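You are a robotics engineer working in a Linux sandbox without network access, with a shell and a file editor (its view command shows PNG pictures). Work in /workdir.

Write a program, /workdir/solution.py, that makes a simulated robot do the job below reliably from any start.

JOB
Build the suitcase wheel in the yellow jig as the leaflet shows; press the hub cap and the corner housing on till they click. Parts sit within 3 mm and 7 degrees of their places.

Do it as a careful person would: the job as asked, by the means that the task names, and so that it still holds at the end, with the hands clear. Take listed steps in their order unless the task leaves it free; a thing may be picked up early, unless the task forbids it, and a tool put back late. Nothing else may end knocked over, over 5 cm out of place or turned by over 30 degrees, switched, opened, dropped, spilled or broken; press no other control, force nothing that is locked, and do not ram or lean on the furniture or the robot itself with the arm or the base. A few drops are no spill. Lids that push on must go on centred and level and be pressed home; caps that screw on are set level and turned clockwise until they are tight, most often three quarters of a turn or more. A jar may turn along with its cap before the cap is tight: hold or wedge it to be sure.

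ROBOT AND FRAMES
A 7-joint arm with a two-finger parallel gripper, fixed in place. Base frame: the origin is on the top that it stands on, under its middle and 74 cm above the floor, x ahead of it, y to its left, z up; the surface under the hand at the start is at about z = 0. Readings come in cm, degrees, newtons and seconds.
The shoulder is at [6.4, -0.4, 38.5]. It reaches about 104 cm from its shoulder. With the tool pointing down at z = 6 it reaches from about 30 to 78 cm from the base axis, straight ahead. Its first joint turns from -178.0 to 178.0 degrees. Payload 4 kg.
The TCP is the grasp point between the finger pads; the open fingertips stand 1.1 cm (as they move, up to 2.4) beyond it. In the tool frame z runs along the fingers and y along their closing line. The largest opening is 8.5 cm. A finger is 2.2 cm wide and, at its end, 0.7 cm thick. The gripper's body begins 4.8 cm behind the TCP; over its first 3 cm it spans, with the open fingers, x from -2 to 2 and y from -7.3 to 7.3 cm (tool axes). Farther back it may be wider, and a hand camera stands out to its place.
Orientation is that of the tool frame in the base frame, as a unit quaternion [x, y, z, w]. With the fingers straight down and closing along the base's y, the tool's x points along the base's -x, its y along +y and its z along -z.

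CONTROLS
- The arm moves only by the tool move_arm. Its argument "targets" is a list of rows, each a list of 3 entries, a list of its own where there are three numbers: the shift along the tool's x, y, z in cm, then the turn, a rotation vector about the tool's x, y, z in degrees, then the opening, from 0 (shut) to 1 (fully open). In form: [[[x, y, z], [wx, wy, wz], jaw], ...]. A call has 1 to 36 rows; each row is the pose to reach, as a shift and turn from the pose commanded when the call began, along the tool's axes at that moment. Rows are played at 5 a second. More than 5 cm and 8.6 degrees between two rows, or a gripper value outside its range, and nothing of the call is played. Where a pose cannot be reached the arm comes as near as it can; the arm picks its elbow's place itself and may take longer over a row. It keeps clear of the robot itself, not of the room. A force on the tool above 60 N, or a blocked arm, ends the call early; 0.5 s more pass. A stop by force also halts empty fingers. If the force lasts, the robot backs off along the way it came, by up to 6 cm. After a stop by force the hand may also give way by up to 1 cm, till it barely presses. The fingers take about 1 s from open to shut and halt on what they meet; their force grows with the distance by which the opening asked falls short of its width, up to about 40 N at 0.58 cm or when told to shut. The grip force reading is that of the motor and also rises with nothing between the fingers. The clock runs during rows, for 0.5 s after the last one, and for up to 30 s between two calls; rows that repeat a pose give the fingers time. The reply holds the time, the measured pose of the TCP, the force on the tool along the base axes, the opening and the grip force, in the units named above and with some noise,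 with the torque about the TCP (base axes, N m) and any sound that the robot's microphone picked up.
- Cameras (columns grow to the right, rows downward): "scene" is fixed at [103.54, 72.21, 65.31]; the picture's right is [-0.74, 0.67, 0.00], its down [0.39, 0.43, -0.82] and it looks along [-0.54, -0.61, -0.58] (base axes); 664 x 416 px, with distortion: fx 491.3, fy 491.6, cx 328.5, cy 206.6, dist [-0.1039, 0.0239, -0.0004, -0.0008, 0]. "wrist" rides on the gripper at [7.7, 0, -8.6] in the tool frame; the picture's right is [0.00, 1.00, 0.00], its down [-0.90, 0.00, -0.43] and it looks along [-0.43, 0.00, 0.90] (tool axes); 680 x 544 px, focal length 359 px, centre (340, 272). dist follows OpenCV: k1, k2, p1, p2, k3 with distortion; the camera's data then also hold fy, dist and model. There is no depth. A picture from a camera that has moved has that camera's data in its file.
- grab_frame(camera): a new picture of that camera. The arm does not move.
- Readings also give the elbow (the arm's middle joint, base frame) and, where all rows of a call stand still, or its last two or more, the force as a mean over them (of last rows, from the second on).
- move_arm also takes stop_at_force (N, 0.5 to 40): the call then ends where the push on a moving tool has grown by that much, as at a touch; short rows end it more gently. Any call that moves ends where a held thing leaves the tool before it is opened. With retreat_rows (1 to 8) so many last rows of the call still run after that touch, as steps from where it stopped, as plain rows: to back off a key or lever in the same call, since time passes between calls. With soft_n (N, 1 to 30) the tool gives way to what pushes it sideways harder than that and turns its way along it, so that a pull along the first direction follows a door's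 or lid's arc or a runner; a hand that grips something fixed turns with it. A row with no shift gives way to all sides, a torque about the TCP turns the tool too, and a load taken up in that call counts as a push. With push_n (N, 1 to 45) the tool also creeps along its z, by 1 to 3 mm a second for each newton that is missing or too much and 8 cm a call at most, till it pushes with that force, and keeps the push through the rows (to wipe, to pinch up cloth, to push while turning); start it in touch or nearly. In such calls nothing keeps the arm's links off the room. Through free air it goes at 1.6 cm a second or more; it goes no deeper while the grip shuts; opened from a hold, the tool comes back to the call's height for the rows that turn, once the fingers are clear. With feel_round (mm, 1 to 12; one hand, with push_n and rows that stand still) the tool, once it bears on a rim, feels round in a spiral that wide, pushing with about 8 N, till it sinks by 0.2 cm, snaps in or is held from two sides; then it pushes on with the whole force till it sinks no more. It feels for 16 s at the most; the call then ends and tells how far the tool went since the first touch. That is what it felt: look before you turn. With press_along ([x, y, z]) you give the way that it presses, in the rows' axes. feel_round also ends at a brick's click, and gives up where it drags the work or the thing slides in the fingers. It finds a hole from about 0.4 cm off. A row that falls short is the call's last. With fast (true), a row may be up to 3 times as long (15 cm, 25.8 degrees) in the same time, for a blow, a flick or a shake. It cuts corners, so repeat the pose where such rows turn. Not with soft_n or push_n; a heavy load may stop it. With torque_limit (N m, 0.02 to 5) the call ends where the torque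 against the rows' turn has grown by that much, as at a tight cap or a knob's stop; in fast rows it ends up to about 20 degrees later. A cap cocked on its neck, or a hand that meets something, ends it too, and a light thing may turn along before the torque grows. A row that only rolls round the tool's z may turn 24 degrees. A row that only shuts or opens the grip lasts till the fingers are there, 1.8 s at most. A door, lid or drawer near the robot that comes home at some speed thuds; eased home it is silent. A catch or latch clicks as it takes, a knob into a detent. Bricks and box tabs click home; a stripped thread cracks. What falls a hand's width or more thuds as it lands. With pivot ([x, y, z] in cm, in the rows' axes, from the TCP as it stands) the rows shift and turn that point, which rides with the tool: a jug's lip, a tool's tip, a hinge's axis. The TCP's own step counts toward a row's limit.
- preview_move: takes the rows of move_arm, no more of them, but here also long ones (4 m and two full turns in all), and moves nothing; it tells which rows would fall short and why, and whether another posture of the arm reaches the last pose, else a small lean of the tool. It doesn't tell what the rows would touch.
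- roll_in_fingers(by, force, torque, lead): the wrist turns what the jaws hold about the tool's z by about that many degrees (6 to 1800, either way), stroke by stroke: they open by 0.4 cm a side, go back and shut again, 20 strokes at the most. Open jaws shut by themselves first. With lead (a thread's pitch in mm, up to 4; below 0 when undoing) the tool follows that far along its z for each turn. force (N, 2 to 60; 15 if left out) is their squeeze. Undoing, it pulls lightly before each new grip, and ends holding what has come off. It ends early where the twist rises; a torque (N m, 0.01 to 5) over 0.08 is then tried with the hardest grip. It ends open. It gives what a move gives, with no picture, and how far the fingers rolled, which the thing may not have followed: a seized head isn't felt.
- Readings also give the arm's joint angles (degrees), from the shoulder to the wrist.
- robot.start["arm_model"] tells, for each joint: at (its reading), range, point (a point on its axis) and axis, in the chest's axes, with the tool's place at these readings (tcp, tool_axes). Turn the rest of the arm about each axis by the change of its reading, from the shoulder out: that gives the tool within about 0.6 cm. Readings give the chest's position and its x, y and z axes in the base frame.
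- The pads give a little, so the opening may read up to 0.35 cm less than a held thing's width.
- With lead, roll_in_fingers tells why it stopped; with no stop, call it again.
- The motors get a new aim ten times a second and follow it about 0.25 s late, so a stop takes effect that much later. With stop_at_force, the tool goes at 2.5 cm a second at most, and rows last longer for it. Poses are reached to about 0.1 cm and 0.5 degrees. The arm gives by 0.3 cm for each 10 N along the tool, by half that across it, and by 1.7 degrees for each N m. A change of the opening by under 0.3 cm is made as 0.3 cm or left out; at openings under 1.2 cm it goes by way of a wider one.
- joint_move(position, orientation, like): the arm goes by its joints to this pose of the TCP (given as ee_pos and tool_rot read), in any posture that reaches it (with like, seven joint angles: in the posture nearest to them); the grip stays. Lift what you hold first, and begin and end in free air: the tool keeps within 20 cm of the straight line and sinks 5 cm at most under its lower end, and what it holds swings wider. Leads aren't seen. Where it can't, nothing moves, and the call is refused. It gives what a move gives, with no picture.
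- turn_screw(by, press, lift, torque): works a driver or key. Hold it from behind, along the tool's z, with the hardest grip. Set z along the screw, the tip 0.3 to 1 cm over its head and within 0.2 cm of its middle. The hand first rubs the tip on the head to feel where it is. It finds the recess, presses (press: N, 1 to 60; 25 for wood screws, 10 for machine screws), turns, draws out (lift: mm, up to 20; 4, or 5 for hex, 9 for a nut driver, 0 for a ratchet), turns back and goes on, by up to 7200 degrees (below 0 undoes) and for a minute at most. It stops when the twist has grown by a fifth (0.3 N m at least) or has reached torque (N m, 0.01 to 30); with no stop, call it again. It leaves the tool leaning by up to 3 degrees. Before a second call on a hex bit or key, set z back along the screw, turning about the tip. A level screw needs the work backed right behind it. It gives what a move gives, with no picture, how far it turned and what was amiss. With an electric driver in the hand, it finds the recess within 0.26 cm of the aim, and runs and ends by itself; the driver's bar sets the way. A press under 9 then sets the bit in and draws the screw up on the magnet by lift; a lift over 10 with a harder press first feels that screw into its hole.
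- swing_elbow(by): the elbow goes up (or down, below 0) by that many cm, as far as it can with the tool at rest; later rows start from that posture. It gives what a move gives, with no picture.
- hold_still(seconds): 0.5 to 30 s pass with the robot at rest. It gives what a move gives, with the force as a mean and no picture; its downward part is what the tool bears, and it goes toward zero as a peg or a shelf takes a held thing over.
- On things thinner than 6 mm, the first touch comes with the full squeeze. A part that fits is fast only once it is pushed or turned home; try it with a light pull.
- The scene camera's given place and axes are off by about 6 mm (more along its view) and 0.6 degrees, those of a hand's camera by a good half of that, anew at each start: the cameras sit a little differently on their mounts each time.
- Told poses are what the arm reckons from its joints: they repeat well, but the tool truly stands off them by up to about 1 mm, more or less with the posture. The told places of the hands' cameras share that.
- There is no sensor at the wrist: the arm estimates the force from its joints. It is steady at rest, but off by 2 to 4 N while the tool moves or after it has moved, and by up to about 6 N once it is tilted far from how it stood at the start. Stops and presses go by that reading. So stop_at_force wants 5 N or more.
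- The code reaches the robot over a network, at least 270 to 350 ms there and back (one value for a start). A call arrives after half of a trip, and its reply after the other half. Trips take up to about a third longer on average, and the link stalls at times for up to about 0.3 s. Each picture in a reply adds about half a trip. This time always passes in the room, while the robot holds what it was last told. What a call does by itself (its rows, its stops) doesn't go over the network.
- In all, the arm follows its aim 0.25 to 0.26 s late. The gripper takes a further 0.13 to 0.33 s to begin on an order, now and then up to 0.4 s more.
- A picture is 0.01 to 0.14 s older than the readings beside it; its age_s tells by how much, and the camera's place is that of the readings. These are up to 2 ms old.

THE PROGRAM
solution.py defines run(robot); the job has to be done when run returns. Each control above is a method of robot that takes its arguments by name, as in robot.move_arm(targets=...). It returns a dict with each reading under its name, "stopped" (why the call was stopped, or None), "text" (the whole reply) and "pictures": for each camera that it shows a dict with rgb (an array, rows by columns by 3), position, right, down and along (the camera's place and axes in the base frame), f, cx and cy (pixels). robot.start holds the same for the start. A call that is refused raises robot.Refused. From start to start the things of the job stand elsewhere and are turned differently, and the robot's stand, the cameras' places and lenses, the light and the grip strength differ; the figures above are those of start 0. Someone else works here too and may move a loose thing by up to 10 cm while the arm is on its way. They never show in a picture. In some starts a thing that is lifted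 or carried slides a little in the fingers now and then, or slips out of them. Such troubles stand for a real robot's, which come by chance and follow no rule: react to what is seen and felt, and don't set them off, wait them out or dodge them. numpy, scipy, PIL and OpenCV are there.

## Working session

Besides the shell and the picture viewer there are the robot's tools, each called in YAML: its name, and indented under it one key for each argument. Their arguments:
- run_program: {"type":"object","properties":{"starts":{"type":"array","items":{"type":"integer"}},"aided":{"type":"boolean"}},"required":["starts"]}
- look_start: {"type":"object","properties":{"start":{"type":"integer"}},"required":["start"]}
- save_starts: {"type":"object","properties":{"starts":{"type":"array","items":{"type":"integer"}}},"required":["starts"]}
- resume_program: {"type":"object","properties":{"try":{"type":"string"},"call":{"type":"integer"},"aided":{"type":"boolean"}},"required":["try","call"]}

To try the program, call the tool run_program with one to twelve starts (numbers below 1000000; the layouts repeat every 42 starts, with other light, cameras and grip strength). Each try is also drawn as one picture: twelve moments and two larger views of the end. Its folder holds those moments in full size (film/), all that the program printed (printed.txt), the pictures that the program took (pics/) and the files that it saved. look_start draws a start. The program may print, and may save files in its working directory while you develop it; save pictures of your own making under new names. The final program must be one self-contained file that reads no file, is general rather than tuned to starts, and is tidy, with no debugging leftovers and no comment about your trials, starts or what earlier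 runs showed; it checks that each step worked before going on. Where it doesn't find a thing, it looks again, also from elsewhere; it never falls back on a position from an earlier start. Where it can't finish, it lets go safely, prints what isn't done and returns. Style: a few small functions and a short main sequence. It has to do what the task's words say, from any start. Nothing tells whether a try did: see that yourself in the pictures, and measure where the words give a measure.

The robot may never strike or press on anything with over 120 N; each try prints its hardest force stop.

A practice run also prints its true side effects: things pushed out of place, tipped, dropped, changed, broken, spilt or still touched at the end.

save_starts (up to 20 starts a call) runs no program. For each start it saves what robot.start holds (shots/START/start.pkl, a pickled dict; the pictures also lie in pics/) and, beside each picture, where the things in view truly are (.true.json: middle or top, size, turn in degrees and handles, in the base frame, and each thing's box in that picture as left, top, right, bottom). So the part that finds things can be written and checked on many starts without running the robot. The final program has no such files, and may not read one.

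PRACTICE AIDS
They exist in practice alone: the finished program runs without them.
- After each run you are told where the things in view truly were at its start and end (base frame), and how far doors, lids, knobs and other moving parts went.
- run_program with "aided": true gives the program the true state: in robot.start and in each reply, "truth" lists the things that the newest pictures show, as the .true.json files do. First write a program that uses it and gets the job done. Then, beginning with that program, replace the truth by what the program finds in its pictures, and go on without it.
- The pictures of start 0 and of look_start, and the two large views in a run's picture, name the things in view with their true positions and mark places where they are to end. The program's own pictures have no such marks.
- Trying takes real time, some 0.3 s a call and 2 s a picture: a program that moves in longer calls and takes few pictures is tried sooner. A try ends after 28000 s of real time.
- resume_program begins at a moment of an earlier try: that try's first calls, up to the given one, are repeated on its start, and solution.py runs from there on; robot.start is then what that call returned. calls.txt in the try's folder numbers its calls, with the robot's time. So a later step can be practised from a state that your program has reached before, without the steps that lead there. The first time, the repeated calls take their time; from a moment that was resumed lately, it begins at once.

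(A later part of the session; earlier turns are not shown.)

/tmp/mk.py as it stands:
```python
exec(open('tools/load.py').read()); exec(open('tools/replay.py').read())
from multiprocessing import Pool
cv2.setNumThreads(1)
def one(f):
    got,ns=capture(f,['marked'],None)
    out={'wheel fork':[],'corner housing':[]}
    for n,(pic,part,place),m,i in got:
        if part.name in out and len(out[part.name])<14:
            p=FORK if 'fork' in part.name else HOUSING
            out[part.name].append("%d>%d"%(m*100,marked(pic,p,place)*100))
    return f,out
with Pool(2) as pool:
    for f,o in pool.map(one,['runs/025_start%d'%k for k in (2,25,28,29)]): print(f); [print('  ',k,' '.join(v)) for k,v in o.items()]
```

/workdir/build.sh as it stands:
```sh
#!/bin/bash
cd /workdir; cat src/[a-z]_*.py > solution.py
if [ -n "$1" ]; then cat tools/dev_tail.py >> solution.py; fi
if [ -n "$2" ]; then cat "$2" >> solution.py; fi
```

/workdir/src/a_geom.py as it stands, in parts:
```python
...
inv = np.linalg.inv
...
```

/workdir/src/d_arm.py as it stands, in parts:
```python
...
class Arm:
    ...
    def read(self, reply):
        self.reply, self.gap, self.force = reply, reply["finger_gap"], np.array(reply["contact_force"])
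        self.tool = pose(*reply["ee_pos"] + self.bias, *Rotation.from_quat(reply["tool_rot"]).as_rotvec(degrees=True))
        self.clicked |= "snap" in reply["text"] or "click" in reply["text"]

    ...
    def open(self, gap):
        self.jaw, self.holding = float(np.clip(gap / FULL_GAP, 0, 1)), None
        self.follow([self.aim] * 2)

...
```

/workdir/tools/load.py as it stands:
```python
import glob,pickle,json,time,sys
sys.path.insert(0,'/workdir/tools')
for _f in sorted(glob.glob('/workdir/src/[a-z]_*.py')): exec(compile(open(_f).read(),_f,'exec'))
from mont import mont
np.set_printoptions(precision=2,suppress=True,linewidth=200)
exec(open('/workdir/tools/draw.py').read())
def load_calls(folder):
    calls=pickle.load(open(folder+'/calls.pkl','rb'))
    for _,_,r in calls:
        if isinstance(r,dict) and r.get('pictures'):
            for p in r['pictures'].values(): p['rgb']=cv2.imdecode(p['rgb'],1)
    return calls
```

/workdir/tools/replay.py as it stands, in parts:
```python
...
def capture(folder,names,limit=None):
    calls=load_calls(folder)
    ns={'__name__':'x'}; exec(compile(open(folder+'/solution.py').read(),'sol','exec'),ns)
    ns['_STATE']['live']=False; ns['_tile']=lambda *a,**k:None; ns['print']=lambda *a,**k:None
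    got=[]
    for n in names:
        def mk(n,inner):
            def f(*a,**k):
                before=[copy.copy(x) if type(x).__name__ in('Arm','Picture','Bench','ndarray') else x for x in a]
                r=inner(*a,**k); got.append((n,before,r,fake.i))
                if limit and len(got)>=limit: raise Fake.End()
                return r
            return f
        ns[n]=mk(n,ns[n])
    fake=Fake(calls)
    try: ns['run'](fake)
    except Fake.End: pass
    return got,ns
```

```bash
cd /workdir && sed -i "s/ns\['_tile'\]=lambda \*a,\*\*k:None/ns['_tile']=lambda *a,**k:ns['_STATE']['ov'].append(0)/" tools/replay.py && sed -i 's/len(out\[part.name\])<14/m>0.6 or part.name=="corner housing" and len(out[part.name])<60/' /tmp/mk.py && sed -i 's/if part.name in out and m>0.6 or/if part.name in out and m>0.3 or/' /tmp/mk.py && time OMP_NUM_THREADS=1 timeout 550 python /tmp/mk.py | sed 's/100>100/=/g'
```

```text
runs/025_start2
   wheel fork = = = 75>93 = = = 93>93 93>93
   corner housing = = 0>0 = = = 0>100 0>0 = = = = =
runs/025_start25
   wheel fork = 87>87 31>31 = = = 87>100 87>100
   corner housing = 0>43 0>0 0>6 = = = = =
runs/025_start28
   wheel fork = = = = = 87>87 87>87
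   corner housing = 0>12 0>18 0>0 = = = 0>100 0>100 0>100 0>100 93>100 = = = = 0>100 62>100 87>100 = = = 68>100 0>100 = 93>100 0>100 = 0>100 = = 0>100 = = = = = = = = 0>100 31>100 = 0>100 = = = 56>100 = = = 0>100 = = = = 0>100 = = = = = = = 81>100 = = = = = = = = = 68>100 = 62>100 = 43>100 = = 43>100 = = = = = = = = = = 50>100 = = = = = = = = = = = = = = = = = = = 93>100 = = = = = = = = = = = = = = = = = = = = = = 56>100 = = = = = = = = 43>100 = = = = = = = = = = = 56>100 = = = 37>100 = 75>100 = = 37>100 = = = = = = 81>100 = = = = = = 31>100 37>100 = = = = 62>100 = = = = = = = = = = = = = = = = = = = = = = = = = = = = 37>100 = = = = = = = = = = = = = = = = = = = = = = = = = = = = 87>100 = = = 93>100 = = = = 50>100 = 56>100 = = 93>100 = 93>100 = 93>100 = 81>100 = = 62>100 = = = = = = = = = = = = = 93>100 = = 37>100 = = 56>100 = 50>100 = 93>100 = = = = 100>81 = = = = = = = = = = = = = = = 93>100 = = = = = = = = = = = = = = 93>100 = = 43>100 = = = = = = = = = = = = = 81>100 = = 100>81 = = = = 81>100 = = = = = 50>100 = = = = = = = = = = = = = = = 62>100 = = 56>100 = = = = = 50>100 = 43>100 = = = = = = = 68>100 = = = = = = = = = = = 56>100 = = = = = 43>100 = = 93>100 = 93>100 = 75>100 = = 37>100 = = 81>100 = 31>100 56>100 = = = = = = = = 50>100 50>100 = = = = = = 50>100 = = = = = = = = = = = = = = = = = = = = = 56>100 = = = = = = = = = = = = 62>100 = = = = = = = = = 68>100 = = = = = = = = = 87>100 = = = = 81>100 = = = = = = = = = = = = = = = = = = = = = = = = 43>100 = = = = 62>100 = = = = 56>100 = = = = = = = = 93>100 = = = = = = 56>100 = = = = = = = = = = = = = = = = = = = = = = = = = = = = = = = = = = = = = = = = = = 75>100 = = = = = = = = = = = = = 93>100 = = = 50>100 = 81>100 = 56>100 = 37>100 = = = = = = = = = = = = = = = = = 62>100 = = = = = 56>100 87>100 = = = = = = =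 = = = = = = = = = = 31>100 = = 62>100 = = = = = = = = 56>100 = 81>100 56>100 56>100 = = = 50>100 = = = = = = 50>100 = = = = = = = = 62>100 = = 50>100 = = 43>100 = = 75>100 = = = = = = = = = = = = = = = = 37>100 = = = = = 50>100 = = 56>100 = 93>100 = = = = = = = 31>100 = = = = 62>100 = = = = = = = 81>100 = = = = 43>100 = = = = = = = 75>100 = = = = = = = 100>68 = = = = = = = = = = = = = = = = = 81>100 = = = = 62>100 = = = = = = = 81>100 = = = 37>100 = 68>100 = 43>100 = = = = = 43>100 = = = = = = = = = = = = = = = 43>100 = = = = = = 87>100 = = = = = = = = = = = = = = = = = = = = = = = = = 87>100 = = 50>100 = = = = = = 56>100 = = = 62>100 = = = = = = = = = = = = = = = = = = = = = = = = = = = = = = = = = = = 37>100 = = = 56>100 = = = = = = = = = = = 31>100 = = = = 93>100 = = 93>100 = = = = 56>100 = = = = = = 93>100 = = = = = = = = = = 62>100 = = 43>100 = = = = = = = = = = = = = = = = = = = = = = = = = = = = = = = = = = = 93>100 50>100 = = = = = = = 50>100 = = = = = 31>100 = = 56>100 68>100 37>100 = 75>100 = = = = = = = = = = = = = = = = = = = = = = = = = = 37>100 = = = = = = = = 56>100 = = = = = = 87>100 = = = = = = 56>100 = = = = 43>100 = = 56>100 = = = = = = = = = = 93>100 = = = = 81>100 = = 56>100 = = = = = = 62>100 = = = = = = = = 43>100 = = = = = = = = = = = = = = = = = = = = 68>100 = = = = = = = = = = = = 68>100 50>100 = 75>100 = = = = = 68>100 = 87>100 = = = = = = = = = = = 100>56 = = = = = = = = = = = = = 56>100 = = 75>100 = = 62>100 = = = 87>100 = = = 50>100 62>100 = = 43>100 = = = = = = = 43>100 = = = = = = = = = = = = = = = 31>100 = = = = = = = = = = = = 56>100 = = = = = = = = 87>100 = = = = 87>100 = = 37>100 = = = = 68>100 = 81>100 = = 31>100 = = = = = = 31>100 = = = = = = = = = = = = = = = = = = = = = = = = = = = = = = = = = 31>100 56>100 = = = = = = = 93>100 =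 = = = = = = = = = = = = = = = 68>100 = = = = = = = = = = = = = = = = = = = = = = = = = = = = = = = = = = = = = = = = 75>100 = = = = = = = 31>100 = = = = = = = = 56>100 = = 37>100 = = = = 37>100 = = = = = = = 75>100 = = = = 43>100 = = = 75>100 = = 50>100 = = = = = = = = = = = = = = = = = = = = 50>100 = = = = = = 68>100 = = = = = = 50>100 = = 31>100 = 81>100 68>100 62>100 87>100 43>100 = = = = 43>100 = = 50>100 = = 43>100 = = = = = = = 50>100 = = = 93>100 = = = = 37>100 = = = = = = = = 81>100 = = 87>100 = = = = = 37>100 = = = = = 43>100 = = 68>100 = = 56>100 = = = = = = = = 50>100 = 75>100 = 37>100 = = = = = 100>68 = = = = = 68>100 = = = = = = = 75>100 = 75>100 37>100 = = 100>68 = = = = = = = = = 43>100 = = = = = = = 100>43 = = = = = = = = = = = = 75>100 = = = 37>100 = = 68>100 31>100 = = = = = = = = 37>100 = = = = = = = = = = 43>100 = = = = = = = = 31>100 = = = = = 37>100 = = = = 81>100 = = = = 68>100 = = = = 93>100 = = = = = 43>100 = = 81>100 87>100 = 68>100 = = = = = 75>100 = = = = = = = = = = = = 43>100 = = = = = = = = = = = = = = = = 62>100 = = = = = = 31>100 = = = 37>100 = = = = = = = 43>100 = = = = = 87>100 = = 37>100 = = = = = = = = = = = = = = = = = = = = = = = = = = = = = = = = = = = = = = = = = = = = = = = = = = = = = = = = 62>100 = 75>100 = = = 56>100 = = = = 62>100 = = = = = = = = = = = = = = = = = = = = 31>100 = = = = = = = = = = = = = = = = = = 37>100 = = 31>100 = = = = 62>100 = = = = = = 31>100 = = 50>100 = = = = = = = 62>100 = = 100>75 = = = = 87>100 = = = = = 37>100 = = = = = = = 37>100 = = 37>100 = = = = 81>100 = = = = = 31>100 = = = = = = = = = 62>100 = = = = = = = = = = = 100>68 = = 100>87 = = 56>100 = = = = = = = = = = 68>100 = = = = = = = = = = = = = = = = = = = = = = = = = = 43>100 = = = = = = = = = = 75>100 = = = = = = = = = =
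runs/025_start29
   wheel fork = = 50>43 = = = = = 93>100 93>100
   corner housing = = 100>56 = 0>31 0>0 = = = 0>100 0>100 0>100 0>100 = = = 43>100 0>100 = = 37>100 = 0>81 = = = 25>100 = = = 0>100 25>100 = = 12>100 = 0>100 93>100 0>100 = 0>100 31>100 = 0>100 25>100 = 12>100 = = 25>100 = = = = = = = = = = = = 43>100 = = = = = = = = 37>100 = = = = = = = = = = = 62>100 = = = 50>100 = = = 37>100 93>100 = = = = = = = = = 31>100 = = 87>100 56>100 = = = = = = = = = = = = = = = = = = = = = 37>100 = = = = = 81>100 = = = = = = = = = = = = = = = = = = = = = = = 50>100 = = = = = = = = = = = = = = = = 37>100 = 68>100 = = = = = = = 37>100 = = = = = = = = = = = = = = = = = = 68>100 = = = = 68>100 = = = = = = = = = = = = = = = = = = = = = = = = = = = = = = = 37>100 = = = = = = = = = = = = = = = = = = = = 50>100 = = = = 62>100 = = = = = = = = 50>100 = = = = 43>100 = = = = = = 75>100 = = = = = = 50>100 = = = = = = = = = = = 68>100 = = = = = = = = = = = = = = = = 43>100 = = 81>100 = = = = = = = = = = = = 62>100 = = = = = 43>100 = = 31>100 = = = = = 81>100 = = 100>62 = = 81>100 = = = = 93>100 = = 68>100 = = = = = = = = = = = = = 100>62 = = = = = 43>100 = = = = = = = = = 68>100 56>100 43>100 = = = = 100>43 = = = = = = = = = = = 93>100 = 68>100 = = = = = = = = = = = = = = = = = = = = = = = 56>100 = 56>100 = = = = = = = = = = 43>100 = = 62>100 = = = = = = = = = = = = = = = = = = = = = = = = = = 43>100 = 68>100 = = = = 43>100 43>100 = = = 62>100 = = 50>100 = = = = = = = = = = = = = = = = = = = 93>100 = = = = = = = = 31>100 = = = = = = = = = = = = = = 50>100 = = = = = 56>100 = = 50>100 = = = = = = = = = = = = = = = = = = = = = = = = = = 31>100 = = = = = = = = = = = = = = = = = = = = 31>100 = = = = = = = = = = = = = = = = = = = 31>100 62>100 = = 31>100 = = = = = = = = = = = = = 56>100 = = = = = =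 = = = = = = = = = = = = = = = = = = = = = = = = = = = = 68>100 = = = = = = = = 31>100 = = 68>100 = = 43>100 = 68>100 = = = 81>100 43>100 93>100 = = = 43>100 = = = = = = = = = = = = = 75>100 = = = = = = = = = = = = = = 56>100 = = = = 43>100 = = = = = = = = = 37>100 = = = = = = = = = 37>100 = = = = = = = = = = = = = = = = = 43>100 = = = = = 68>100 = = = = = 87>100 = = = = = = = = = = = = = = 56>100 = = = = = = = = 87>100 = = = = = = 43>100 = 50>100 = = = = = = = = = = = = = = = = = = = = = = 50>100 = = = = = = = 93>100 50>100 = = 68>100 = = = = = = = = = = = = = = = = = = = = = = = = = = = 81>100 = = = = = = = = = = 43>100 = = 75>100 = = = = 43>100 = = = = = = = 56>100 = = = = = = = = = = = = = = = = = = = = = 62>100 = = = = = = = = = = = = = = = = 75>100 = = = = = = = = = = = = = = = = = = = = = = = = = 56>100 = = = = = = = = 87>100 = = = = = = = = = = = = = = = = = = = = = = = = = = = = = = 62>100 = = = = = = = = = = 56>100 = = = = = 31>100 = = = = = 43>100 = = = = = = = = = = = = = = = = = = = = = = = = = = = = 31>100 = = = = = = 68>100 = = = = = 31>100 = 62>100 87>100 93>100 50>100 = = 87>100 = = 43>100 = = 93>100 = 75>100 = = = = = = = = = = = = = = = = = 37>100 = = = = = = = 37>100 = = = = 31>100 = = = = = = = = = = 62>100 = = = = = = = 62>100 = = 50>100 = = 68>100 = = 75>100 = = = = = = = = = = = = = = = = = = = = = = = = = = = = = = = = = = = = = = = = = = = = 50>100 = = = = = = = = = = = = = = = = 62>100 = 37>100 = = = = = = = = = = = = = = = = = = = = = = = = 56>100 = = = = = 93>100 = = = 43>100 = = = = = = = 87>100 = = = = = = = = = = = = = = = = = = = 56>100 = = = = 62>100 = = = 75>100 = = = = 37>100 = 43>100 = = = 68>100 = = = = = = = = = = = = = = = = = = = = 87>100 = = 87>100 = = = = = = = = = = = 43>100 93>100 = = = = = = = = 50>100 = = = = = = = = = = = =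 = = 56>100 = = = = = = 37>100 = 68>100 = = = = = = = = = = = = = = = = = = = = = = = = = = = 37>100 = = = = = = = = = = 81>100 = = = = = = = = = = = = = = = = = = = 43>100 = = = = = = = = 93>100 = = = = = = 68>100 = = = = = = = = = = = = = = = = = = = = = = = 37>100 = = 81>100 = = = = = = = = = = 93>100 = = = = = 37>100 = 56>100 56>100 93>100 81>100 = = = = = = = 31>100 = = = = = = = = = = = = = = 37>100 = = = = 37>100 = = = = = = = = 56>100 = 56>100 = 50>100 68>100 = 75>100 = = = = = = = = = = 31>100 = 56>100 = 87>100 = = 31>100 = = = = = = = = = = = = = = = = = = = = = = = = = 75>100 = = = = = = = = = = = = = 81>100 37>100 = = 87>100 = = = = = = = = = = = = = = 93>100 = 75>100 = = = = = = = = = = = = = = = = = = = = = 68>100 = = = 43>100 = = = = = = = = 43>100 = = 56>100 = = 87>100 31>100 = = = = = = = = = = = = = = = = = = 62>100 = = = = = = = = = = = = 50>100 = = = = = = = = = = 50>100 75>100 = = = = = = = = = = = = 93>100 = = = = = = = = = 75>100 75>100 = = = = = = = = = = = = = = = = = 50>100 = = = 62>100 = = = 62>100 = = = = = = = = = 81>100 62>100 = = = = = = = = = = = = = = 50>100 = = = = = = = = = = = = = = = = = = = = = = = = = = = = = = = = = = = = = = = = 68>100 = = = = = = = = = = = 62>100 = = = = = = = = 50>100 = = = = = = = = = = = = = = = = = = = = = = = = = = = = = = = 75>100 = = 50>100 = 68>100 43>100 75>100 = = 68>100 = = 68>100 = = = = = = 75>100 = = 31>100 = 62>100 = = 37>100 = = = = = = = = 75>100 = = = = = = = = = = = = = = = = 31>100 = = = = = = = = = = = = = = = = = = 68>100 = = = 68>100 = 37>100 = 81>100 = = = = = 37>100 = = = = = = = = 81>100 = = = = = = = = = = = 75>100 = = = = = = = = = = = = = 43>100 = = 50>100 = = = = = = = = =
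real	2m35.329s
user	4m51.644s
sys	0m1.888s
```

```bash
cd /workdir && ./build.sh dev && cp -r src /tmp/src_026
```

```text
(no output)
```

run_program:
  starts: [30,31,42,43,45,46,47,48,50,51,53,54]

```text
start 30: the program ran to its end; ended at 379 s after 218 calls; force stops 0; side effects: none; picture: runs/026_start30/film.png
truly, at the start (base frame, cm): axle pin middle [74.0, 25.4, 2.7], turned -40.0 degrees; spinner wheel middle [80.4, 35.9, 0.7], turned 105.0 degrees; ball bearing middle [55.5, 13.1, 0.3], turned -98.0 degrees; wheel fork middle [74.1, 13.8, 2.5], turned 19.0 degrees; ball bearing middle [61.1, 37.4, 0.3], turned -174.0 degrees; spinner wheel middle [43.1, 31.6, 0.7], turned 179.0 degrees; hub cap middle [29.4, 23.7, 0.6], turned 169.0 degrees; corner housing middle [39.4, 10.8, 2.8], turned -173.0 degrees
truly, at the end (base frame, cm): spinner wheel middle [61.0, 21.9, 2.1], turned 74.0 degrees; wheel fork middle [58.5, 21.1, 3.6], turned -26.0 degrees; spinner wheel middle [61.0, 21.9, 5.2], turned 137.0 degrees; hub cap middle [61.1, 21.9, 6.4], turned 129.0 degrees; corner housing middle [54.9, 20.9, 3.6], turned 0.0 degrees; wheel leaflet middle [66.1, -4.5, 13.3], turned 177.0 degrees; fork board middle [77.1, 14.7, 1.3], turned -178.0 degrees
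The wheel is built.

start 31: the program ran to its end; ended at 824 s after 353 calls; force stops 0; side effects: none; picture: runs/026_start31/film.png
truly, at the start (base frame, cm): axle pin middle [83.3, 23.5, 2.7], turned -138.0 degrees; spinner wheel middle [52.8, 9.1, 0.7], turned 9.0 degrees; ball bearing middle [62.3, 4.8, 0.3], turned -68.0 degrees; wheel fork middle [72.2, 10.9, 2.5], turned 20.0 degrees; ball bearing middle [50.0, 31.0, 0.3], turned -93.0 degrees; spinner wheel middle [26.3, 18.3, 0.7], turned 170.0 degrees; hub cap middle [34.7, 22.8, 0.6], turned 88.0 degrees; corner housing middle [28.4, 9.3, 2.8], turned -122.0 degrees
truly, at the end (base frame, cm): spinner wheel middle [56.0, 21.9, 2.1], turned -7.0 degrees; wheel fork middle [53.4, 21.1, 3.6], turned 15.0 degrees; spinner wheel middle [56.0, 21.9, 5.2], turned 117.0 degrees; hub cap middle [55.9, 21.9, 6.4], turned 48.0 degrees; corner housing middle [57.2, 6.0, 1.4], turned -58.0 degrees; wheel leaflet middle [51.3, -10.0, 13.3], turned -176.0 degrees
corner housing: it slipped out of the fingers
corner housing: the hand has no room to get there
corner housing: the hand has no room to get there
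corner housing: the hand has no room to get there
corner housing: the hand has no room to get there
corner housing: the hand has no room to get there
corner housing: the hand has no room to get there
corner housing: the hand has no room to get there
corner housing: the hand has no room to get there
corner housing: the hand has no room to get there
corner housing: the hand has no room to get there
Giving up: the hand has no room to get there. Not mounted: corner housing.

start 42: the program ran to its end; ended at 387 s after 218 calls; force stops 0; side effects: none; picture: runs/026_start42/film.png
truly, at the start (base frame, cm): axle pin middle [86.2, 12.3, 2.7], turned 20.0 degrees; spinner wheel middle [72.5, 29.5, 0.7], turned -55.0 degrees; ball bearing middle [40.5, 19.5, 0.3], turned 111.0 degrees; wheel fork middle [67.0, 3.3, 2.5], turned 24.0 degrees; ball bearing middle [28.4, 13.9, 0.3], turned -10.0 degrees; spinner wheel middle [38.6, 27.8, 0.7], turned 178.0 degrees; hub cap middle [29.8, -2.4, 0.6], turned 161.0 degrees; corner housing middle [42.4, 12.3, 2.8], turned -163.0 degrees; wheel leaflet middle [63.2, -13.3, 13.3], turned -175.0 degrees; fork board middle [70.0, 4.5, 1.3], turned -173.0 degrees
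truly, at the end (base frame, cm): spinner wheel middle [61.0, 16.9, 2.1], turned -75.0 degrees; wheel fork middle [58.6, 16.1, 3.6], turned -32.0 degrees; spinner wheel middle [61.1, 16.9, 5.2], turned 135.0 degrees; hub cap middle [61.1, 16.9, 6.4], turned 170.0 degrees; corner housing middle [54.9, 15.8, 3.6], turned 3.0 degrees; fork board middle [70.0, 4.5, 1.3], turned -173.0 degrees; wheel leaflet middle [63.2, -13.3, 13.3], turned -175.0 degrees
The wheel is built.

start 43: the program ran to its end; ended at 441 s after 273 calls; force stops 0; side effects: none; picture: runs/026_start43/film.png
truly, at the start (base frame, cm): axle pin middle [63.1, 30.0, 2.7], turned -1.0 degrees; spinner wheel middle [73.3, 16.0, 0.7], turned 6.0 degrees; ball bearing middle [46.3, 34.3, 0.3], turned -141.0 degrees; wheel fork middle [57.3, 8.3, 2.5], turned 19.0 degrees; ball bearing middle [23.9, 30.4, 0.3], turned -158.0 degrees; spinner wheel middle [35.1, 31.5, 0.7], turned 161.0 degrees; hub cap middle [51.1, 35.4, 0.6], turned 22.0 degrees; corner housing middle [27.6, 13.8, 2.8], turned -156.0 degrees; wheel leaflet middle [47.8, -10.2, 13.3], turned 179.0 degrees; fork board middle [60.5, 9.2, 1.3], turned -178.0 degrees
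truly, at the end (base frame, cm): spinner wheel middle [56.0, 21.9, 2.1], turned -3.0 degrees; wheel fork middle [53.5, 21.1, 3.6], turned 46.0 degrees; spinner wheel middle [56.0, 22.0, 5.2], turned 109.0 degrees; hub cap middle [56.1, 22.0, 6.4], turned -15.0 degrees; corner housing middle [49.9, 20.9, 3.6], turned 2.0 degrees; fork board middle [60.5, 9.2, 1.3], turned -178.0 degrees; wheel leaflet middle [47.8, -10.2, 13.3], turned 179.0 degrees
The wheel is built.

start 45: the program ran to its end; ended at 397 s after 230 calls; force stops 0; side effects: none; picture: runs/026_start45/film.png
truly, at the start (base frame, cm): axle pin middle [55.9, 12.4, 2.7], turned -30.0 degrees; spinner wheel middle [77.4, 27.0, 0.7], turned -159.0 degrees; ball bearing middle [44.8, 32.4, 0.3], turned 63.0 degrees; wheel fork middle [69.5, 16.0, 2.5], turned 11.0 degrees; ball bearing middle [22.4, 27.5, 0.3], turned 118.0 degrees; spinner wheel middle [25.1, 21.0, 0.7], turned 167.0 degrees; hub cap middle [28.5, 30.5, 0.6], turned -48.0 degrees; corner housing middle [32.5, 12.4, 2.8], turned -132.0 degrees; wheel leaflet middle [39.5, -5.6, 13.3], turned -171.0 degrees; fork board middle [72.7, 16.5, 1.3], turned 175.0 degrees
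truly, at the end (base frame, cm): spinner wheel middle [51.0, 21.9, 2.1], turned -178.0 degrees; wheel fork middle [48.5, 21.2, 3.6], turned 38.0 degrees; spinner wheel middle [51.0, 22.0, 5.2], turned 110.0 degrees; hub cap middle [51.1, 22.0, 6.4], turned -99.0 degrees; corner housing middle [44.8, 20.9, 3.6], turned 0.0 degrees; wheel leaflet middle [39.5, -5.6, 13.3], turned -171.0 degrees; fork board middle [72.7, 16.5, 1.3], turned 175.0 degrees
The wheel is built.

start 46: the program ran to its end; ended at 438 s after 261 calls; force stops 0; side effects: none; picture: runs/026_start46/film.png
truly, at the start (base frame, cm): axle pin middle [52.8, 39.7, 2.7], turned -25.0 degrees; spinner wheel middle [39.7, 39.1, 0.7], turned 4.0 degrees; ball bearing middle [61.3, 57.0, 0.3], turned -18.0 degrees; wheel fork middle [73.9, 35.3, 2.5], turned 55.0 degrees; ball bearing middle [33.5, 28.3, 0.3], turned 37.0 degrees; spinner wheel middle [37.3, 6.3, 0.7], turned -151.0 degrees; hub cap middle [65.0, 22.0, 0.6], turned 38.0 degrees; corner housing middle [53.6, 10.2, 2.8], turned -76.0 degrees
truly, at the end (base frame, cm): spinner wheel middle [56.0, 30.3, 2.1], turned 8.0 degrees; wheel fork middle [54.8, 28.0, 3.6], turned 26.0 degrees; spinner wheel middle [56.0, 30.4, 5.2], turned -123.0 degrees; hub cap middle [56.0, 30.4, 6.4], turned 63.0 degrees; corner housing middle [52.3, 25.3, 3.6], turned 45.0 degrees; fork board middle [75.9, 37.9, 1.3], turned -142.0 degrees; wheel leaflet middle [73.8, 1.9, 13.3], turned -141.0 degrees
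lower wheel: it is no longer where it was seen
The wheel is built.

start 47: the program ran to its end; ended at 371 s after 215 calls; force stops 0; side effects: none; picture: runs/026_start47/film.png
truly, at the start (base frame, cm): axle pin middle [55.7, 19.4, 2.7], turned -58.0 degrees; spinner wheel middle [73.1, 19.6, 0.7], turned 105.0 degrees; ball bearing middle [59.6, 29.9, 0.3], turned 108.0 degrees; wheel fork middle [70.9, -1.9, 2.5], turned 19.0 degrees; ball bearing middle [61.3, -0.4, 0.3], turned 97.0 degrees; spinner wheel middle [34.0, 17.7, 0.7], turned -169.0 degrees; hub cap middle [55.7, 4.1, 0.6], turned -178.0 degrees; corner housing middle [46.0, 0.5, 2.8], turned -113.0 degrees
truly, at the end (base frame, cm): spinner wheel middle [61.0, 11.9, 2.1], turned 84.0 degrees; wheel fork middle [58.5, 11.1, 3.6], turned -17.0 degrees; spinner wheel middle [61.0, 11.9, 5.2], turned 161.0 degrees; hub cap middle [61.1, 11.9, 6.4], turned 101.0 degrees; corner housing middle [54.8, 10.9, 3.6], turned 0.0 degrees; fork board middle [74.0, -1.0, 1.3], turned -178.0 degrees; wheel leaflet middle [59.1, -20.7, 13.3], turned -175.0 degrees
The wheel is built.

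start 48: the program ran to its end; ended at 449 s after 278 calls; force stops 0; side effects: none; picture: runs/026_start48/film.png
truly, at the start (base frame, cm): axle pin middle [67.7, 50.9, 2.7], turned 13.0 degrees; spinner wheel middle [58.6, 61.0, 0.7], turned -62.0 degrees; ball bearing middle [41.0, 51.4, 0.3], turned 71.0 degrees; wheel fork middle [52.2, 43.3, 2.5], turned 65.0 degrees; ball bearing middle [37.3, 31.5, 0.3], turned -83.0 degrees; spinner wheel middle [9.4, 31.3, 0.7], turned -129.0 degrees; hub cap middle [22.7, 58.1, 0.6], turned 76.0 degrees; corner housing middle [26.3, 23.9, 2.8], turned -97.0 degrees; fork board middle [53.7, 46.2, 1.3], turned -132.0 degrees; wheel leaflet middle [57.2, 21.8, 13.3], turned -128.0 degrees
truly, at the end (base frame, cm): spinner wheel middle [34.7, 44.5, 2.1], turned -68.0 degrees; wheel fork middle [33.5, 42.2, 3.6], turned -11.0 degrees; spinner wheel middle [34.7, 44.5, 5.2], turned -163.0 degrees; hub cap middle [34.7, 44.5, 6.4], turned 54.0 degrees; corner housing middle [31.1, 39.4, 3.6], turned 45.0 degrees; fork board middle [53.7, 46.2, 1.3], turned -132.0 degrees; wheel leaflet middle [57.2, 21.8, 13.3], turned -128.0 degrees
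corner housing: it is no longer where it was seen
The wheel is built.

start 50: the program ran to its end; ended at 407 s after 233 calls; force stops 0; side effects: none; picture: runs/026_start50/film.png
truly, at the start (base frame, cm): axle pin middle [60.4, 5.3, 2.7], turned -156.0 degrees; spinner wheel middle [67.1, 6.3, 0.7], turned 96.0 degrees; ball bearing middle [51.2, 6.0, 0.3], turned 116.0 degrees; wheel fork middle [77.0, 9.4, 2.5], turned 30.0 degrees; ball bearing middle [30.1, 16.3, 0.3], turned -71.0 degrees; spinner wheel middle [36.6, 20.5, 0.7], turned 176.0 degrees; hub cap middle [54.6, 29.7, 0.6], turned -74.0 degrees; corner housing middle [36.2, 7.2, 2.8], turned -128.0 degrees; wheel leaflet middle [52.4, -12.2, 13.3], turned 172.0 degrees
truly, at the end (base frame, cm): spinner wheel middle [61.0, 16.9, 2.1], turned 116.0 degrees; wheel fork middle [58.5, 16.1, 3.6], turned -40.0 degrees; spinner wheel middle [61.1, 16.9, 5.2], turned 147.0 degrees; hub cap middle [61.1, 16.9, 6.4], turned -101.0 degrees; corner housing middle [54.9, 15.9, 3.6], turned 0.0 degrees; wheel leaflet middle [52.4, -12.2, 13.3], turned 172.0 degrees; fork board middle [79.8, 10.9, 1.3], turned -167.0 degrees
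The wheel is built.

start 51: the program ran to its end; ended at 822 s after 396 calls; force stops 1, the hardest at 60 N; side effects: none; picture: runs/026_start51/film.png
truly, at the start (base frame, cm): axle pin middle [56.6, -5.6, 2.7], turned -23.0 degrees; spinner wheel middle [41.6, 26.6, 0.7], turned 149.0 degrees; ball bearing middle [48.0, -4.7, 0.3], turned -145.0 degrees; wheel fork middle [69.9, 2.2, 2.5], turned 35.0 degrees; ball bearing middle [40.0, -6.8, 0.3], turned 176.0 degrees; spinner wheel middle [28.8, 22.5, 0.7], turned 167.0 degrees; hub cap middle [40.8, -1.8, 0.6], turned -58.0 degrees; corner housing middle [22.4, 2.0, 2.8], turned -116.0 degrees
truly, at the end (base frame, cm): spinner wheel middle [51.0, 11.9, 2.1], turned 108.0 degrees; wheel fork middle [48.4, 11.1, 3.6], turned -44.0 degrees; spinner wheel middle [51.0, 11.9, 5.2], turned 128.0 degrees; hub cap middle [51.0, 11.9, 6.4], turned -58.0 degrees; corner housing middle [43.5, 6.5, 1.7], turned -38.0 degrees; wheel leaflet middle [38.9, -21.1, 13.3], turned 178.0 degrees; fork board middle [72.7, 3.9, 1.3], turned -162.0 degrees
corner housing: it slipped out of the fingers
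corner housing: the hand has no room to get there
corner housing: the hand has no room to get there
corner housing: the hand has no room to get there
corner housing: the hand has no room to get there
corner housing: the hand has no room to get there
corner housing: the hand has no room to get there
corner housing: the hand has no room to get there
corner housing: the hand has no room to get there
corner housing: the hand has no room to get there
corner housing: the hand has no room to get there
Giving up: the hand has no room to get there. Not mounted: corner housing.

start 53: the program ran to its end; ended at 423 s after 236 calls; force stops 0; side effects: none; picture: runs/026_start53/film.png
truly, at the start (base frame, cm): axle pin middle [23.5, 36.3, 2.7], turned 100.0 degrees; spinner wheel middle [36.2, 9.0, 0.7], turned 95.0 degrees; ball bearing middle [51.3, 27.6, 0.3], turned 12.0 degrees; wheel fork middle [18.4, 25.5, 2.5], turned 168.0 degrees; ball bearing middle [67.2, 33.6, 0.3], turned 108.0 degrees; spinner wheel middle [60.6, 13.8, 0.7], turned 34.0 degrees; hub cap middle [53.3, 38.6, 0.6], turned -5.0 degrees; corner housing middle [60.2, 32.9, 2.8], turned 46.0 degrees; wheel leaflet middle [41.0, 52.5, 13.3], turned 0.0 degrees
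truly, at the end (base frame, cm): spinner wheel middle [34.0, 23.1, 2.1], turned 76.0 degrees; wheel fork middle [36.5, 23.9, 3.6], turned -100.0 degrees; spinner wheel middle [34.0, 23.1, 5.2], turned 13.0 degrees; hub cap middle [33.9, 23.1, 6.4], turned -24.0 degrees; corner housing middle [40.1, 24.1, 3.6], turned 180.0 degrees; wheel leaflet middle [41.0, 52.5, 13.3], turned 0.0 degrees; fork board middle [15.2, 26.3, 1.3], turned -29.0 degrees
upper wheel: it slipped out of the fingers
The wheel is built.

start 54: the program ran to its end; ended at 430 s after 265 calls; force stops 0; side effects: none; picture: runs/026_start54/film.png
truly, at the start (base frame, cm): axle pin middle [69.1, 32.0, 2.7], turned -69.0 degrees; spinner wheel middle [92.0, 21.5, 0.7], turned 103.0 degrees; ball bearing middle [51.6, 33.0, 0.3], turned 137.0 degrees; wheel fork middle [74.0, 11.3, 2.5], turned 6.0 degrees; ball bearing middle [63.7, 7.7, 0.3], turned -39.0 degrees; spinner wheel middle [31.1, 27.1, 0.7], turned 170.0 degrees; hub cap middle [42.9, 29.3, 0.6], turned 140.0 degrees; corner housing middle [43.4, 9.4, 2.8], turned -125.0 degrees
truly, at the end (base frame, cm): spinner wheel middle [61.0, 22.0, 2.1], turned 87.0 degrees; wheel fork middle [58.5, 21.2, 3.6], turned -4.0 degrees; spinner wheel middle [61.1, 21.9, 5.2], turned 129.0 degrees; hub cap middle [61.1, 21.9, 6.4], turned 98.0 degrees; corner housing middle [54.9, 21.0, 3.6], turned 0.0 degrees; fork board middle [77.2, 11.4, 1.3], turned 169.0 degrees; wheel leaflet middle [70.5, -6.7, 13.3], turned 176.0 degrees
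lower wheel: it is no longer where it was seen
The wheel is built.
```

```bash
cd /workdir; for s in 31 51; do echo == $s; awk '/grip corner housing/{s=1} s' runs/026_start$s/log.txt | grep -v "notice\|picture" | head -19 | cut -c1-250; done; grep -n "passed its limit" -B6 -A3 runs/026_start51/log.txt | cut -c1-250
```

```text
== 31
   grip corner housing at [30.83 10.34  2.92] lean 0 polar [25.36 22.43  3.33 -0.26  4.99  2.99]
#193 move n=2 t=336.9 p=[55.93, 21.85, 15.22] F=[1.8, -3.2, 0.0] gap=7.2 el=67 q7=-17   err=[-4, -3, -5] 0.2
#194 move n=12 t=340.2 p=[29.83, 9.91, 10.93] F=[1.1, -1.5, -0.9] gap=7.2 el=73 q7=3   err=[-4, 0, -3] 0.1
   measure corner housing [30.78 10.32  2.71] d [-0.05 -0.01 -0.2 ] tilt [-0.21  0.07] m 0.74
   grip corner housing at [30.78 10.32  2.71] lean 0 polar [25.31 22.47  3.13 -0.37  4.83  2.55]
#197 move n=16 t=346.3 p=[29.17, 9.58, 3.68] F=[2.3, -1.3, -0.2] gap=7.2 el=66 q7=3 {'stop_at_force': 8}  err=[-3, -3, -4] 0.4
   measure corner housing [30.8  10.34  2.75] d [0.02 0.02 0.04] tilt [-0.03  0.3 ] m 0.57
#199 move n=6 t=348.9 p=[29.24, 9.61, 3.13] F=[1.3, -1.9, 0.6] gap=7.2 el=65 q7=3 {'stop_at_force': 6}  err=[2, -3, -3] 0.4
#200 move n=2 t=351.1 p=[29.24, 9.61, 3.15] F=[1.4, -2.0, 1.0] gap=5.59 el=65 q7=3   err=[1, -2, 0] 0.4
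   track corner housing [ 1.53 -0.01  0.25] d [ 0. -0. -0.] [0. 0. 0.] m 0.53
#202 move n=5 t=353.7 p=[29.28, 9.63, 5.12] F=[0.9, -0.8, -1.1] gap=5.59 el=67 q7=3   err=[5, 1, -3] 0.5
   seat tool yaw in jig -180 [ 49.53  25.     3.99   2.     4.16 -24.78]
#203 move n=14 t=356.8 p=[46.78, 20.83, 13.62] F=[1.0, -1.8, -0.5] gap=1.68 el=69 q7=-16  stopped in row 11: the held thing left the tool; the commanded pose is now the measured one err=lost
TROUBLE corner housing it slipped out of the fingers
#204 move n=2 t=359.1 p=[46.79, 20.84, 13.61] F=[1.8, -1.9, -0.7] gap=7.25 el=69 q7=-16   err=[1, 1, -1] 0.0
#205 move n=2 t=360.3 p=[46.71, 20.8, 14.52] F=[1.7, -1.3, -0.6] gap=7.25 el=70 q7=-17   err=[-7, -3, 1] 0.0
#206 move n=2 t=361.9 p=[46.72, 20.8, 14.5] F=[1.7, -1.4, -0.5] gap=8.51 el=70 q7=-17   err=[-4, -2, -1] 0.0
#207 move n=8 t=364.4 p=[51.5, 20.53, 13.17] F=[0.3, -0.1, 1.1] gap=8.51 el=67 q7=2   err=[6, 0, -1] 0.2
   jig [56.25 21.92 -0.02] yaw 179.95 [-0.23  0.22] m 0.74
== 51
   grip corner housing at [24.46  3.35  2.72] lean 0 polar [17.43  8.57  3.3  -7.84 18.4  23.08]
#227 move n=2 t=365.9 p=[50.87, 11.93, 15.21] F=[1.2, -0.3, -0.1] gap=7.2 el=71 q7=1  stops so far: 1, the hardest at 60 N err=[-8, 2, -2] 0.4
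#228 move n=13 t=369.4 p=[25.29, 3.92, 10.43] F=[-0.6, -0.7, 1.7] gap=7.2 el=71 q7=19  stops so far: 1, the hardest at 60 N err=[-7, 10, -10] 0.3
   measure corner housing [24.54  3.39  2.79] d [0.08 0.04 0.07] tilt [0.23 0.03] m 0.76
   grip corner housing at [24.54  3.39  2.79] lean 0 polar [17.51  8.66  3.37 -7.77 18.66 22.88]
#231 move n=16 t=375.5 p=[23.18, 2.49, 3.89] F=[1.3, -0.4, 0.4] gap=7.2 el=64 q7=20 {'stop_at_force': 8} stops so far: 1, the hardest at 60 N err=[-3, 2, -7] 0.3
   measure corner housing [24.55  3.37  2.78] d [ 0.01 -0.02 -0.01] tilt [ 0.11 -0.03] m 0.68
#233 move n=6 t=378.2 p=[23.26, 2.42, 3.34] F=[-0.2, 0.4, 2.2] gap=7.2 el=63 q7=20 {'stop_at_force': 6} stops so far: 1, the hardest at 60 N err=[2, -3, -1] 0.4
#234 move n=2 t=380.6 p=[23.27, 2.41, 3.36] F=[-0.3, 0.4, 2.7] gap=5.6 el=63 q7=20  stops so far: 1, the hardest at 60 N err=[2, -3, 1] 0.4
   track corner housing [ 1.52 -0.01  0.05] d [0. 0. 0.] [0. 0. 0.] m 0.56
#236 move n=6 t=383.4 p=[23.29, 2.45, 5.32] F=[0.8, -0.5, -0.7] gap=5.6 el=65 q7=20  stops so far: 1, the hardest at 60 N err=[4, 2, -3] 0.4
   seat tool yaw in jig 180 [ 41.43  15.48   4.19   5.39  19.45 -15.54]
#237 move n=17 t=386.1 p=[33.73, 6.34, 14.46] F=[0.7, -0.9, 0.6] gap=2.48 el=72 q7=13  stops so far: 1, the hardest at 60 N | stopped in row 9: the held thing left the tool; the commanded pose is now the measured one err=lost
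TROUBLE corner housing it slipped out of the fingers
#238 move n=2 t=388.5 p=[33.75, 6.35, 14.45] F=[1.0, -0.7, 0.6] gap=7.2 el=72 q7=13  stops so far: 1, the hardest at 60 N err=[2, 1, -1] 0.2
#239 move n=2 t=389.8 p=[33.75, 6.35, 14.45] F=[0.8, -0.6, 0.6] gap=7.2 el=72 q7=13  stops so far: 1, the hardest at 60 N err=[1, 1, -5] 0.2
#240 move n=2 t=391.4 p=[33.72, 6.35, 14.49] F=[0.6, -0.6, 1.6] gap=8.52 el=72 q7=13  stops so far: 1, the hardest at 60 N err=[-2, 0, 0] 0.2
#241 move n=9 t=394.0 p=[31.09, 5.72, 33.44] F=[0.1, -0.1, 0.5] gap=8.52 el=79 q7=-6  stops so far: 1, the hardest at 60 N err=[-3, -1, 4] 0.4
#243 move n=9 t=397.3 p=[40.72, 11.18, 15.68] F=[0.5, 0.3, 1.3] gap=8.52 el=75 q7=6  stops so far: 1, the hardest at 60 N err=[-3, 1, -4] 0.3
294-#195 move n=16 t=315.5 p=[51.06, 11.91, 7.46] F=[1.1, 0.3, 1.6] gap=4.96 el=66 q7=7 {'stop_at_force': 7} stopped in row 14: touch err=[8, -1, 107] 0.3
295-ENDED AT upper wheel [-0.09  0.    0.57] stroke 1.65 aside (0, 0)
296-#196 move n=1 t=316.5 p=[50.96, 11.95, 7.13] F=[1.9, -0.6, 1.2] gap=4.96 el=66 q7=7   err=[-2, 4, -3] 0.3
297-#197 move n=1 t=317.6 p=[50.99, 11.84, 6.99] F=[0.2, 1.1, 2.0] gap=4.96 el=65 q7=7   err=[-2, -4, 14] 0.3
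298-#198 move n=1 t=318.7 p=[50.99, 11.88, 6.96] F=[-0.9, -0.8, 10.4] gap=4.96 el=66 q7=7   err=[0, -7, 37] 0.1
299-#199 move n=1 t=319.7 p=[51.07, 11.93, 6.95] F=[-1.6, 0.0, 16.1] gap=4.96 el=65 q7=7   err=[12, -4, 66] 0.3
300:#200 move n=3 t=320.8 p=[51.03, 11.94, 7.0] F=[-0.7, -0.9, 2.5] gap=4.96 el=65 q7=7  stops so far: 1, the hardest at 60 N | stopped in row 2: the force on the tool passed its limit at 60 N (the readings are from after the stop); the commanded pos
301-PUSHED TO [-0.04 -0.01  0.11] False
302-#201 move n=2 t=322.4 p=[51.07, 11.94, 6.98] F=[-0.1, -0.8, -0.1] gap=5.96 el=65 q7=7  stops so far: 1, the hardest at 60 N err=[4, 0, -2] 0.0
303-#202 move n=6 t=324.4 p=[51.08, 11.94, 13.96] F=[1.0, 0.0, -0.1] gap=5.96 el=70 q7=4  stops so far: 1, the hardest at 60 N err=[4, 0, -3] 0.2
```

View /workdir/runs/026_start51/film.png

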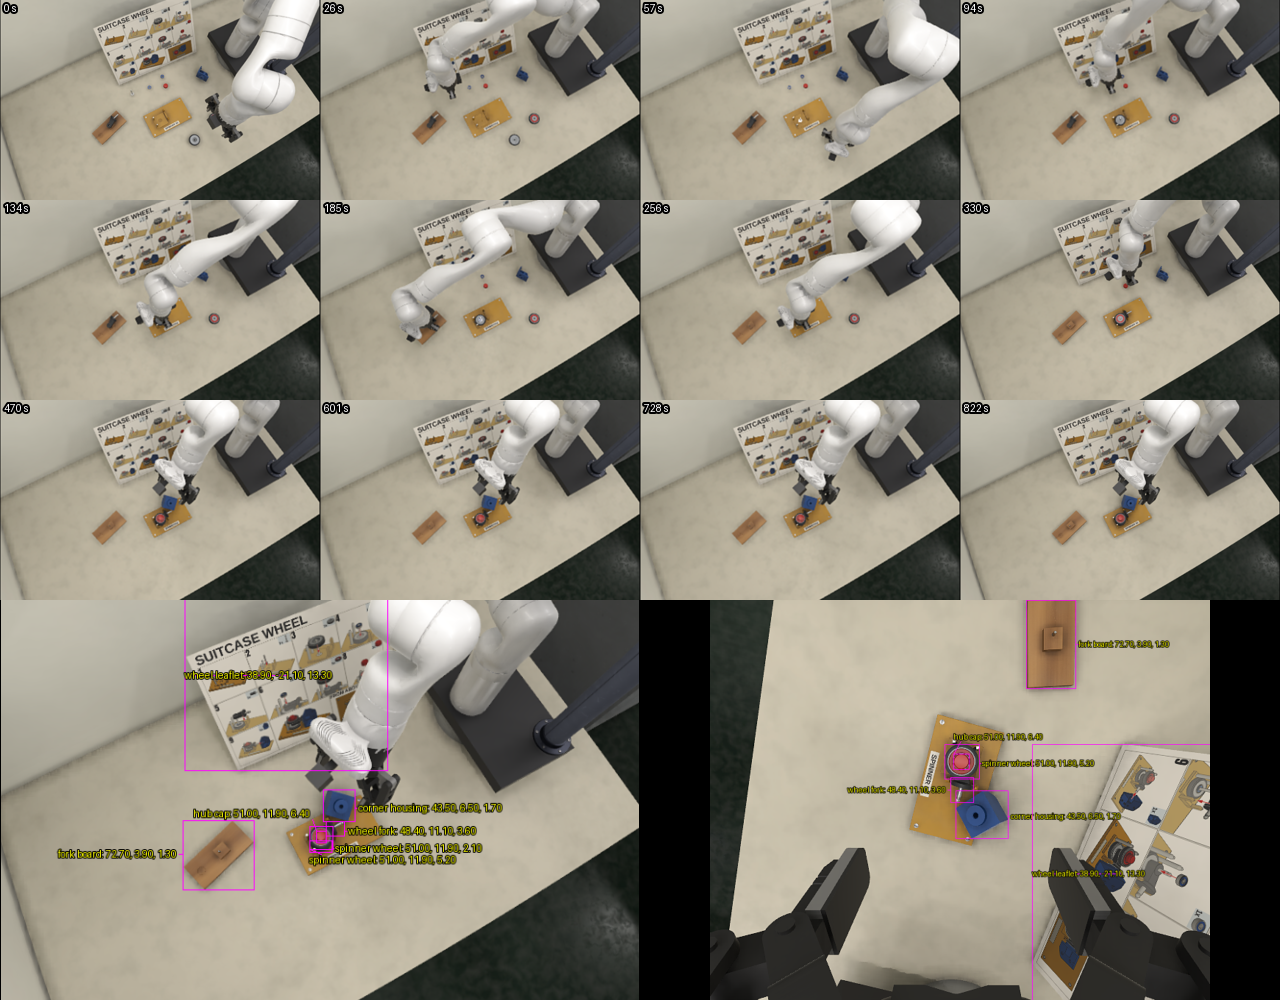

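```bash
cd /workdir && grep -n -A6 '^HOUSING = ' /tmp/src_018b/b_models.py | tail -2; grep -h "EXAMINED" runs/026_start{31,51}/log.txt | sed -n '1p;$p'; grep -h "recognised" runs/026_start{31,51}/log.txt | sed -n '1p;$p'; cat > /tmp/h1.py <<'E'
exec(open('tools/load.py').read()); exec(open('tools/replay.py').read())
from multiprocessing import Pool
cv2.setNumThreads(1)
def one(s):
    got,ns=capture('runs/026_start%d'%s,['hunt'],1)
    n,(arm,bench,part),place,i=got[0]
    return dict(jig=bench.jig,leaflet=bench.leaflet,board=[p for _,p in bench.board],mounted=len(bench.mounted),place=place)
with Pool(2) as pool: R=pool.map(one,[31,51])
pickle.dump(R,open('/tmp/housings.pkl','wb'))
for r in R: print((inv(r['jig'])@r['place']).round(2))
E
OMP_NUM_THREADS=1 timeout 550 python /tmp/h1.py
```

```text
65-               side=(1, 0, 0), clicks=True)
66-STEPS = [PIN, GREY_WHEEL, LOWER_BEARING, FORK, UPPER_BEARING, RED_WHEEL, CAP, HOUSING]
EXAMINED corner housing [57.43  5.86] m 0.34 [57.4   6.03  1.31] lean 116 
EXAMINED corner housing [43.61  6.74] m 0.51 [43.63  6.61  1.7 ] lean 110 
   recognised corner housing [57.91  7.43  3.18] up [-0.78  0.44 -0.44] low -0.08 m 0.34
   recognised corner housing [43.57  7.73  3.81] up [-0.88  0.33 -0.33] low 0.04 m 0.51
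[[ 0.22  0.86  0.47 -1.68]
 [ 0.58  0.27 -0.77 14.5 ]
 [-0.78  0.44 -0.44  3.13]
 [ 0.    0.    0.    1.  ]]
[[-0.02  0.67  0.74  7.56]
 [ 0.47  0.66 -0.58  4.32]
 [-0.88  0.34 -0.33  3.84]
 [ 0.    0.    0.    1.  ]]
```

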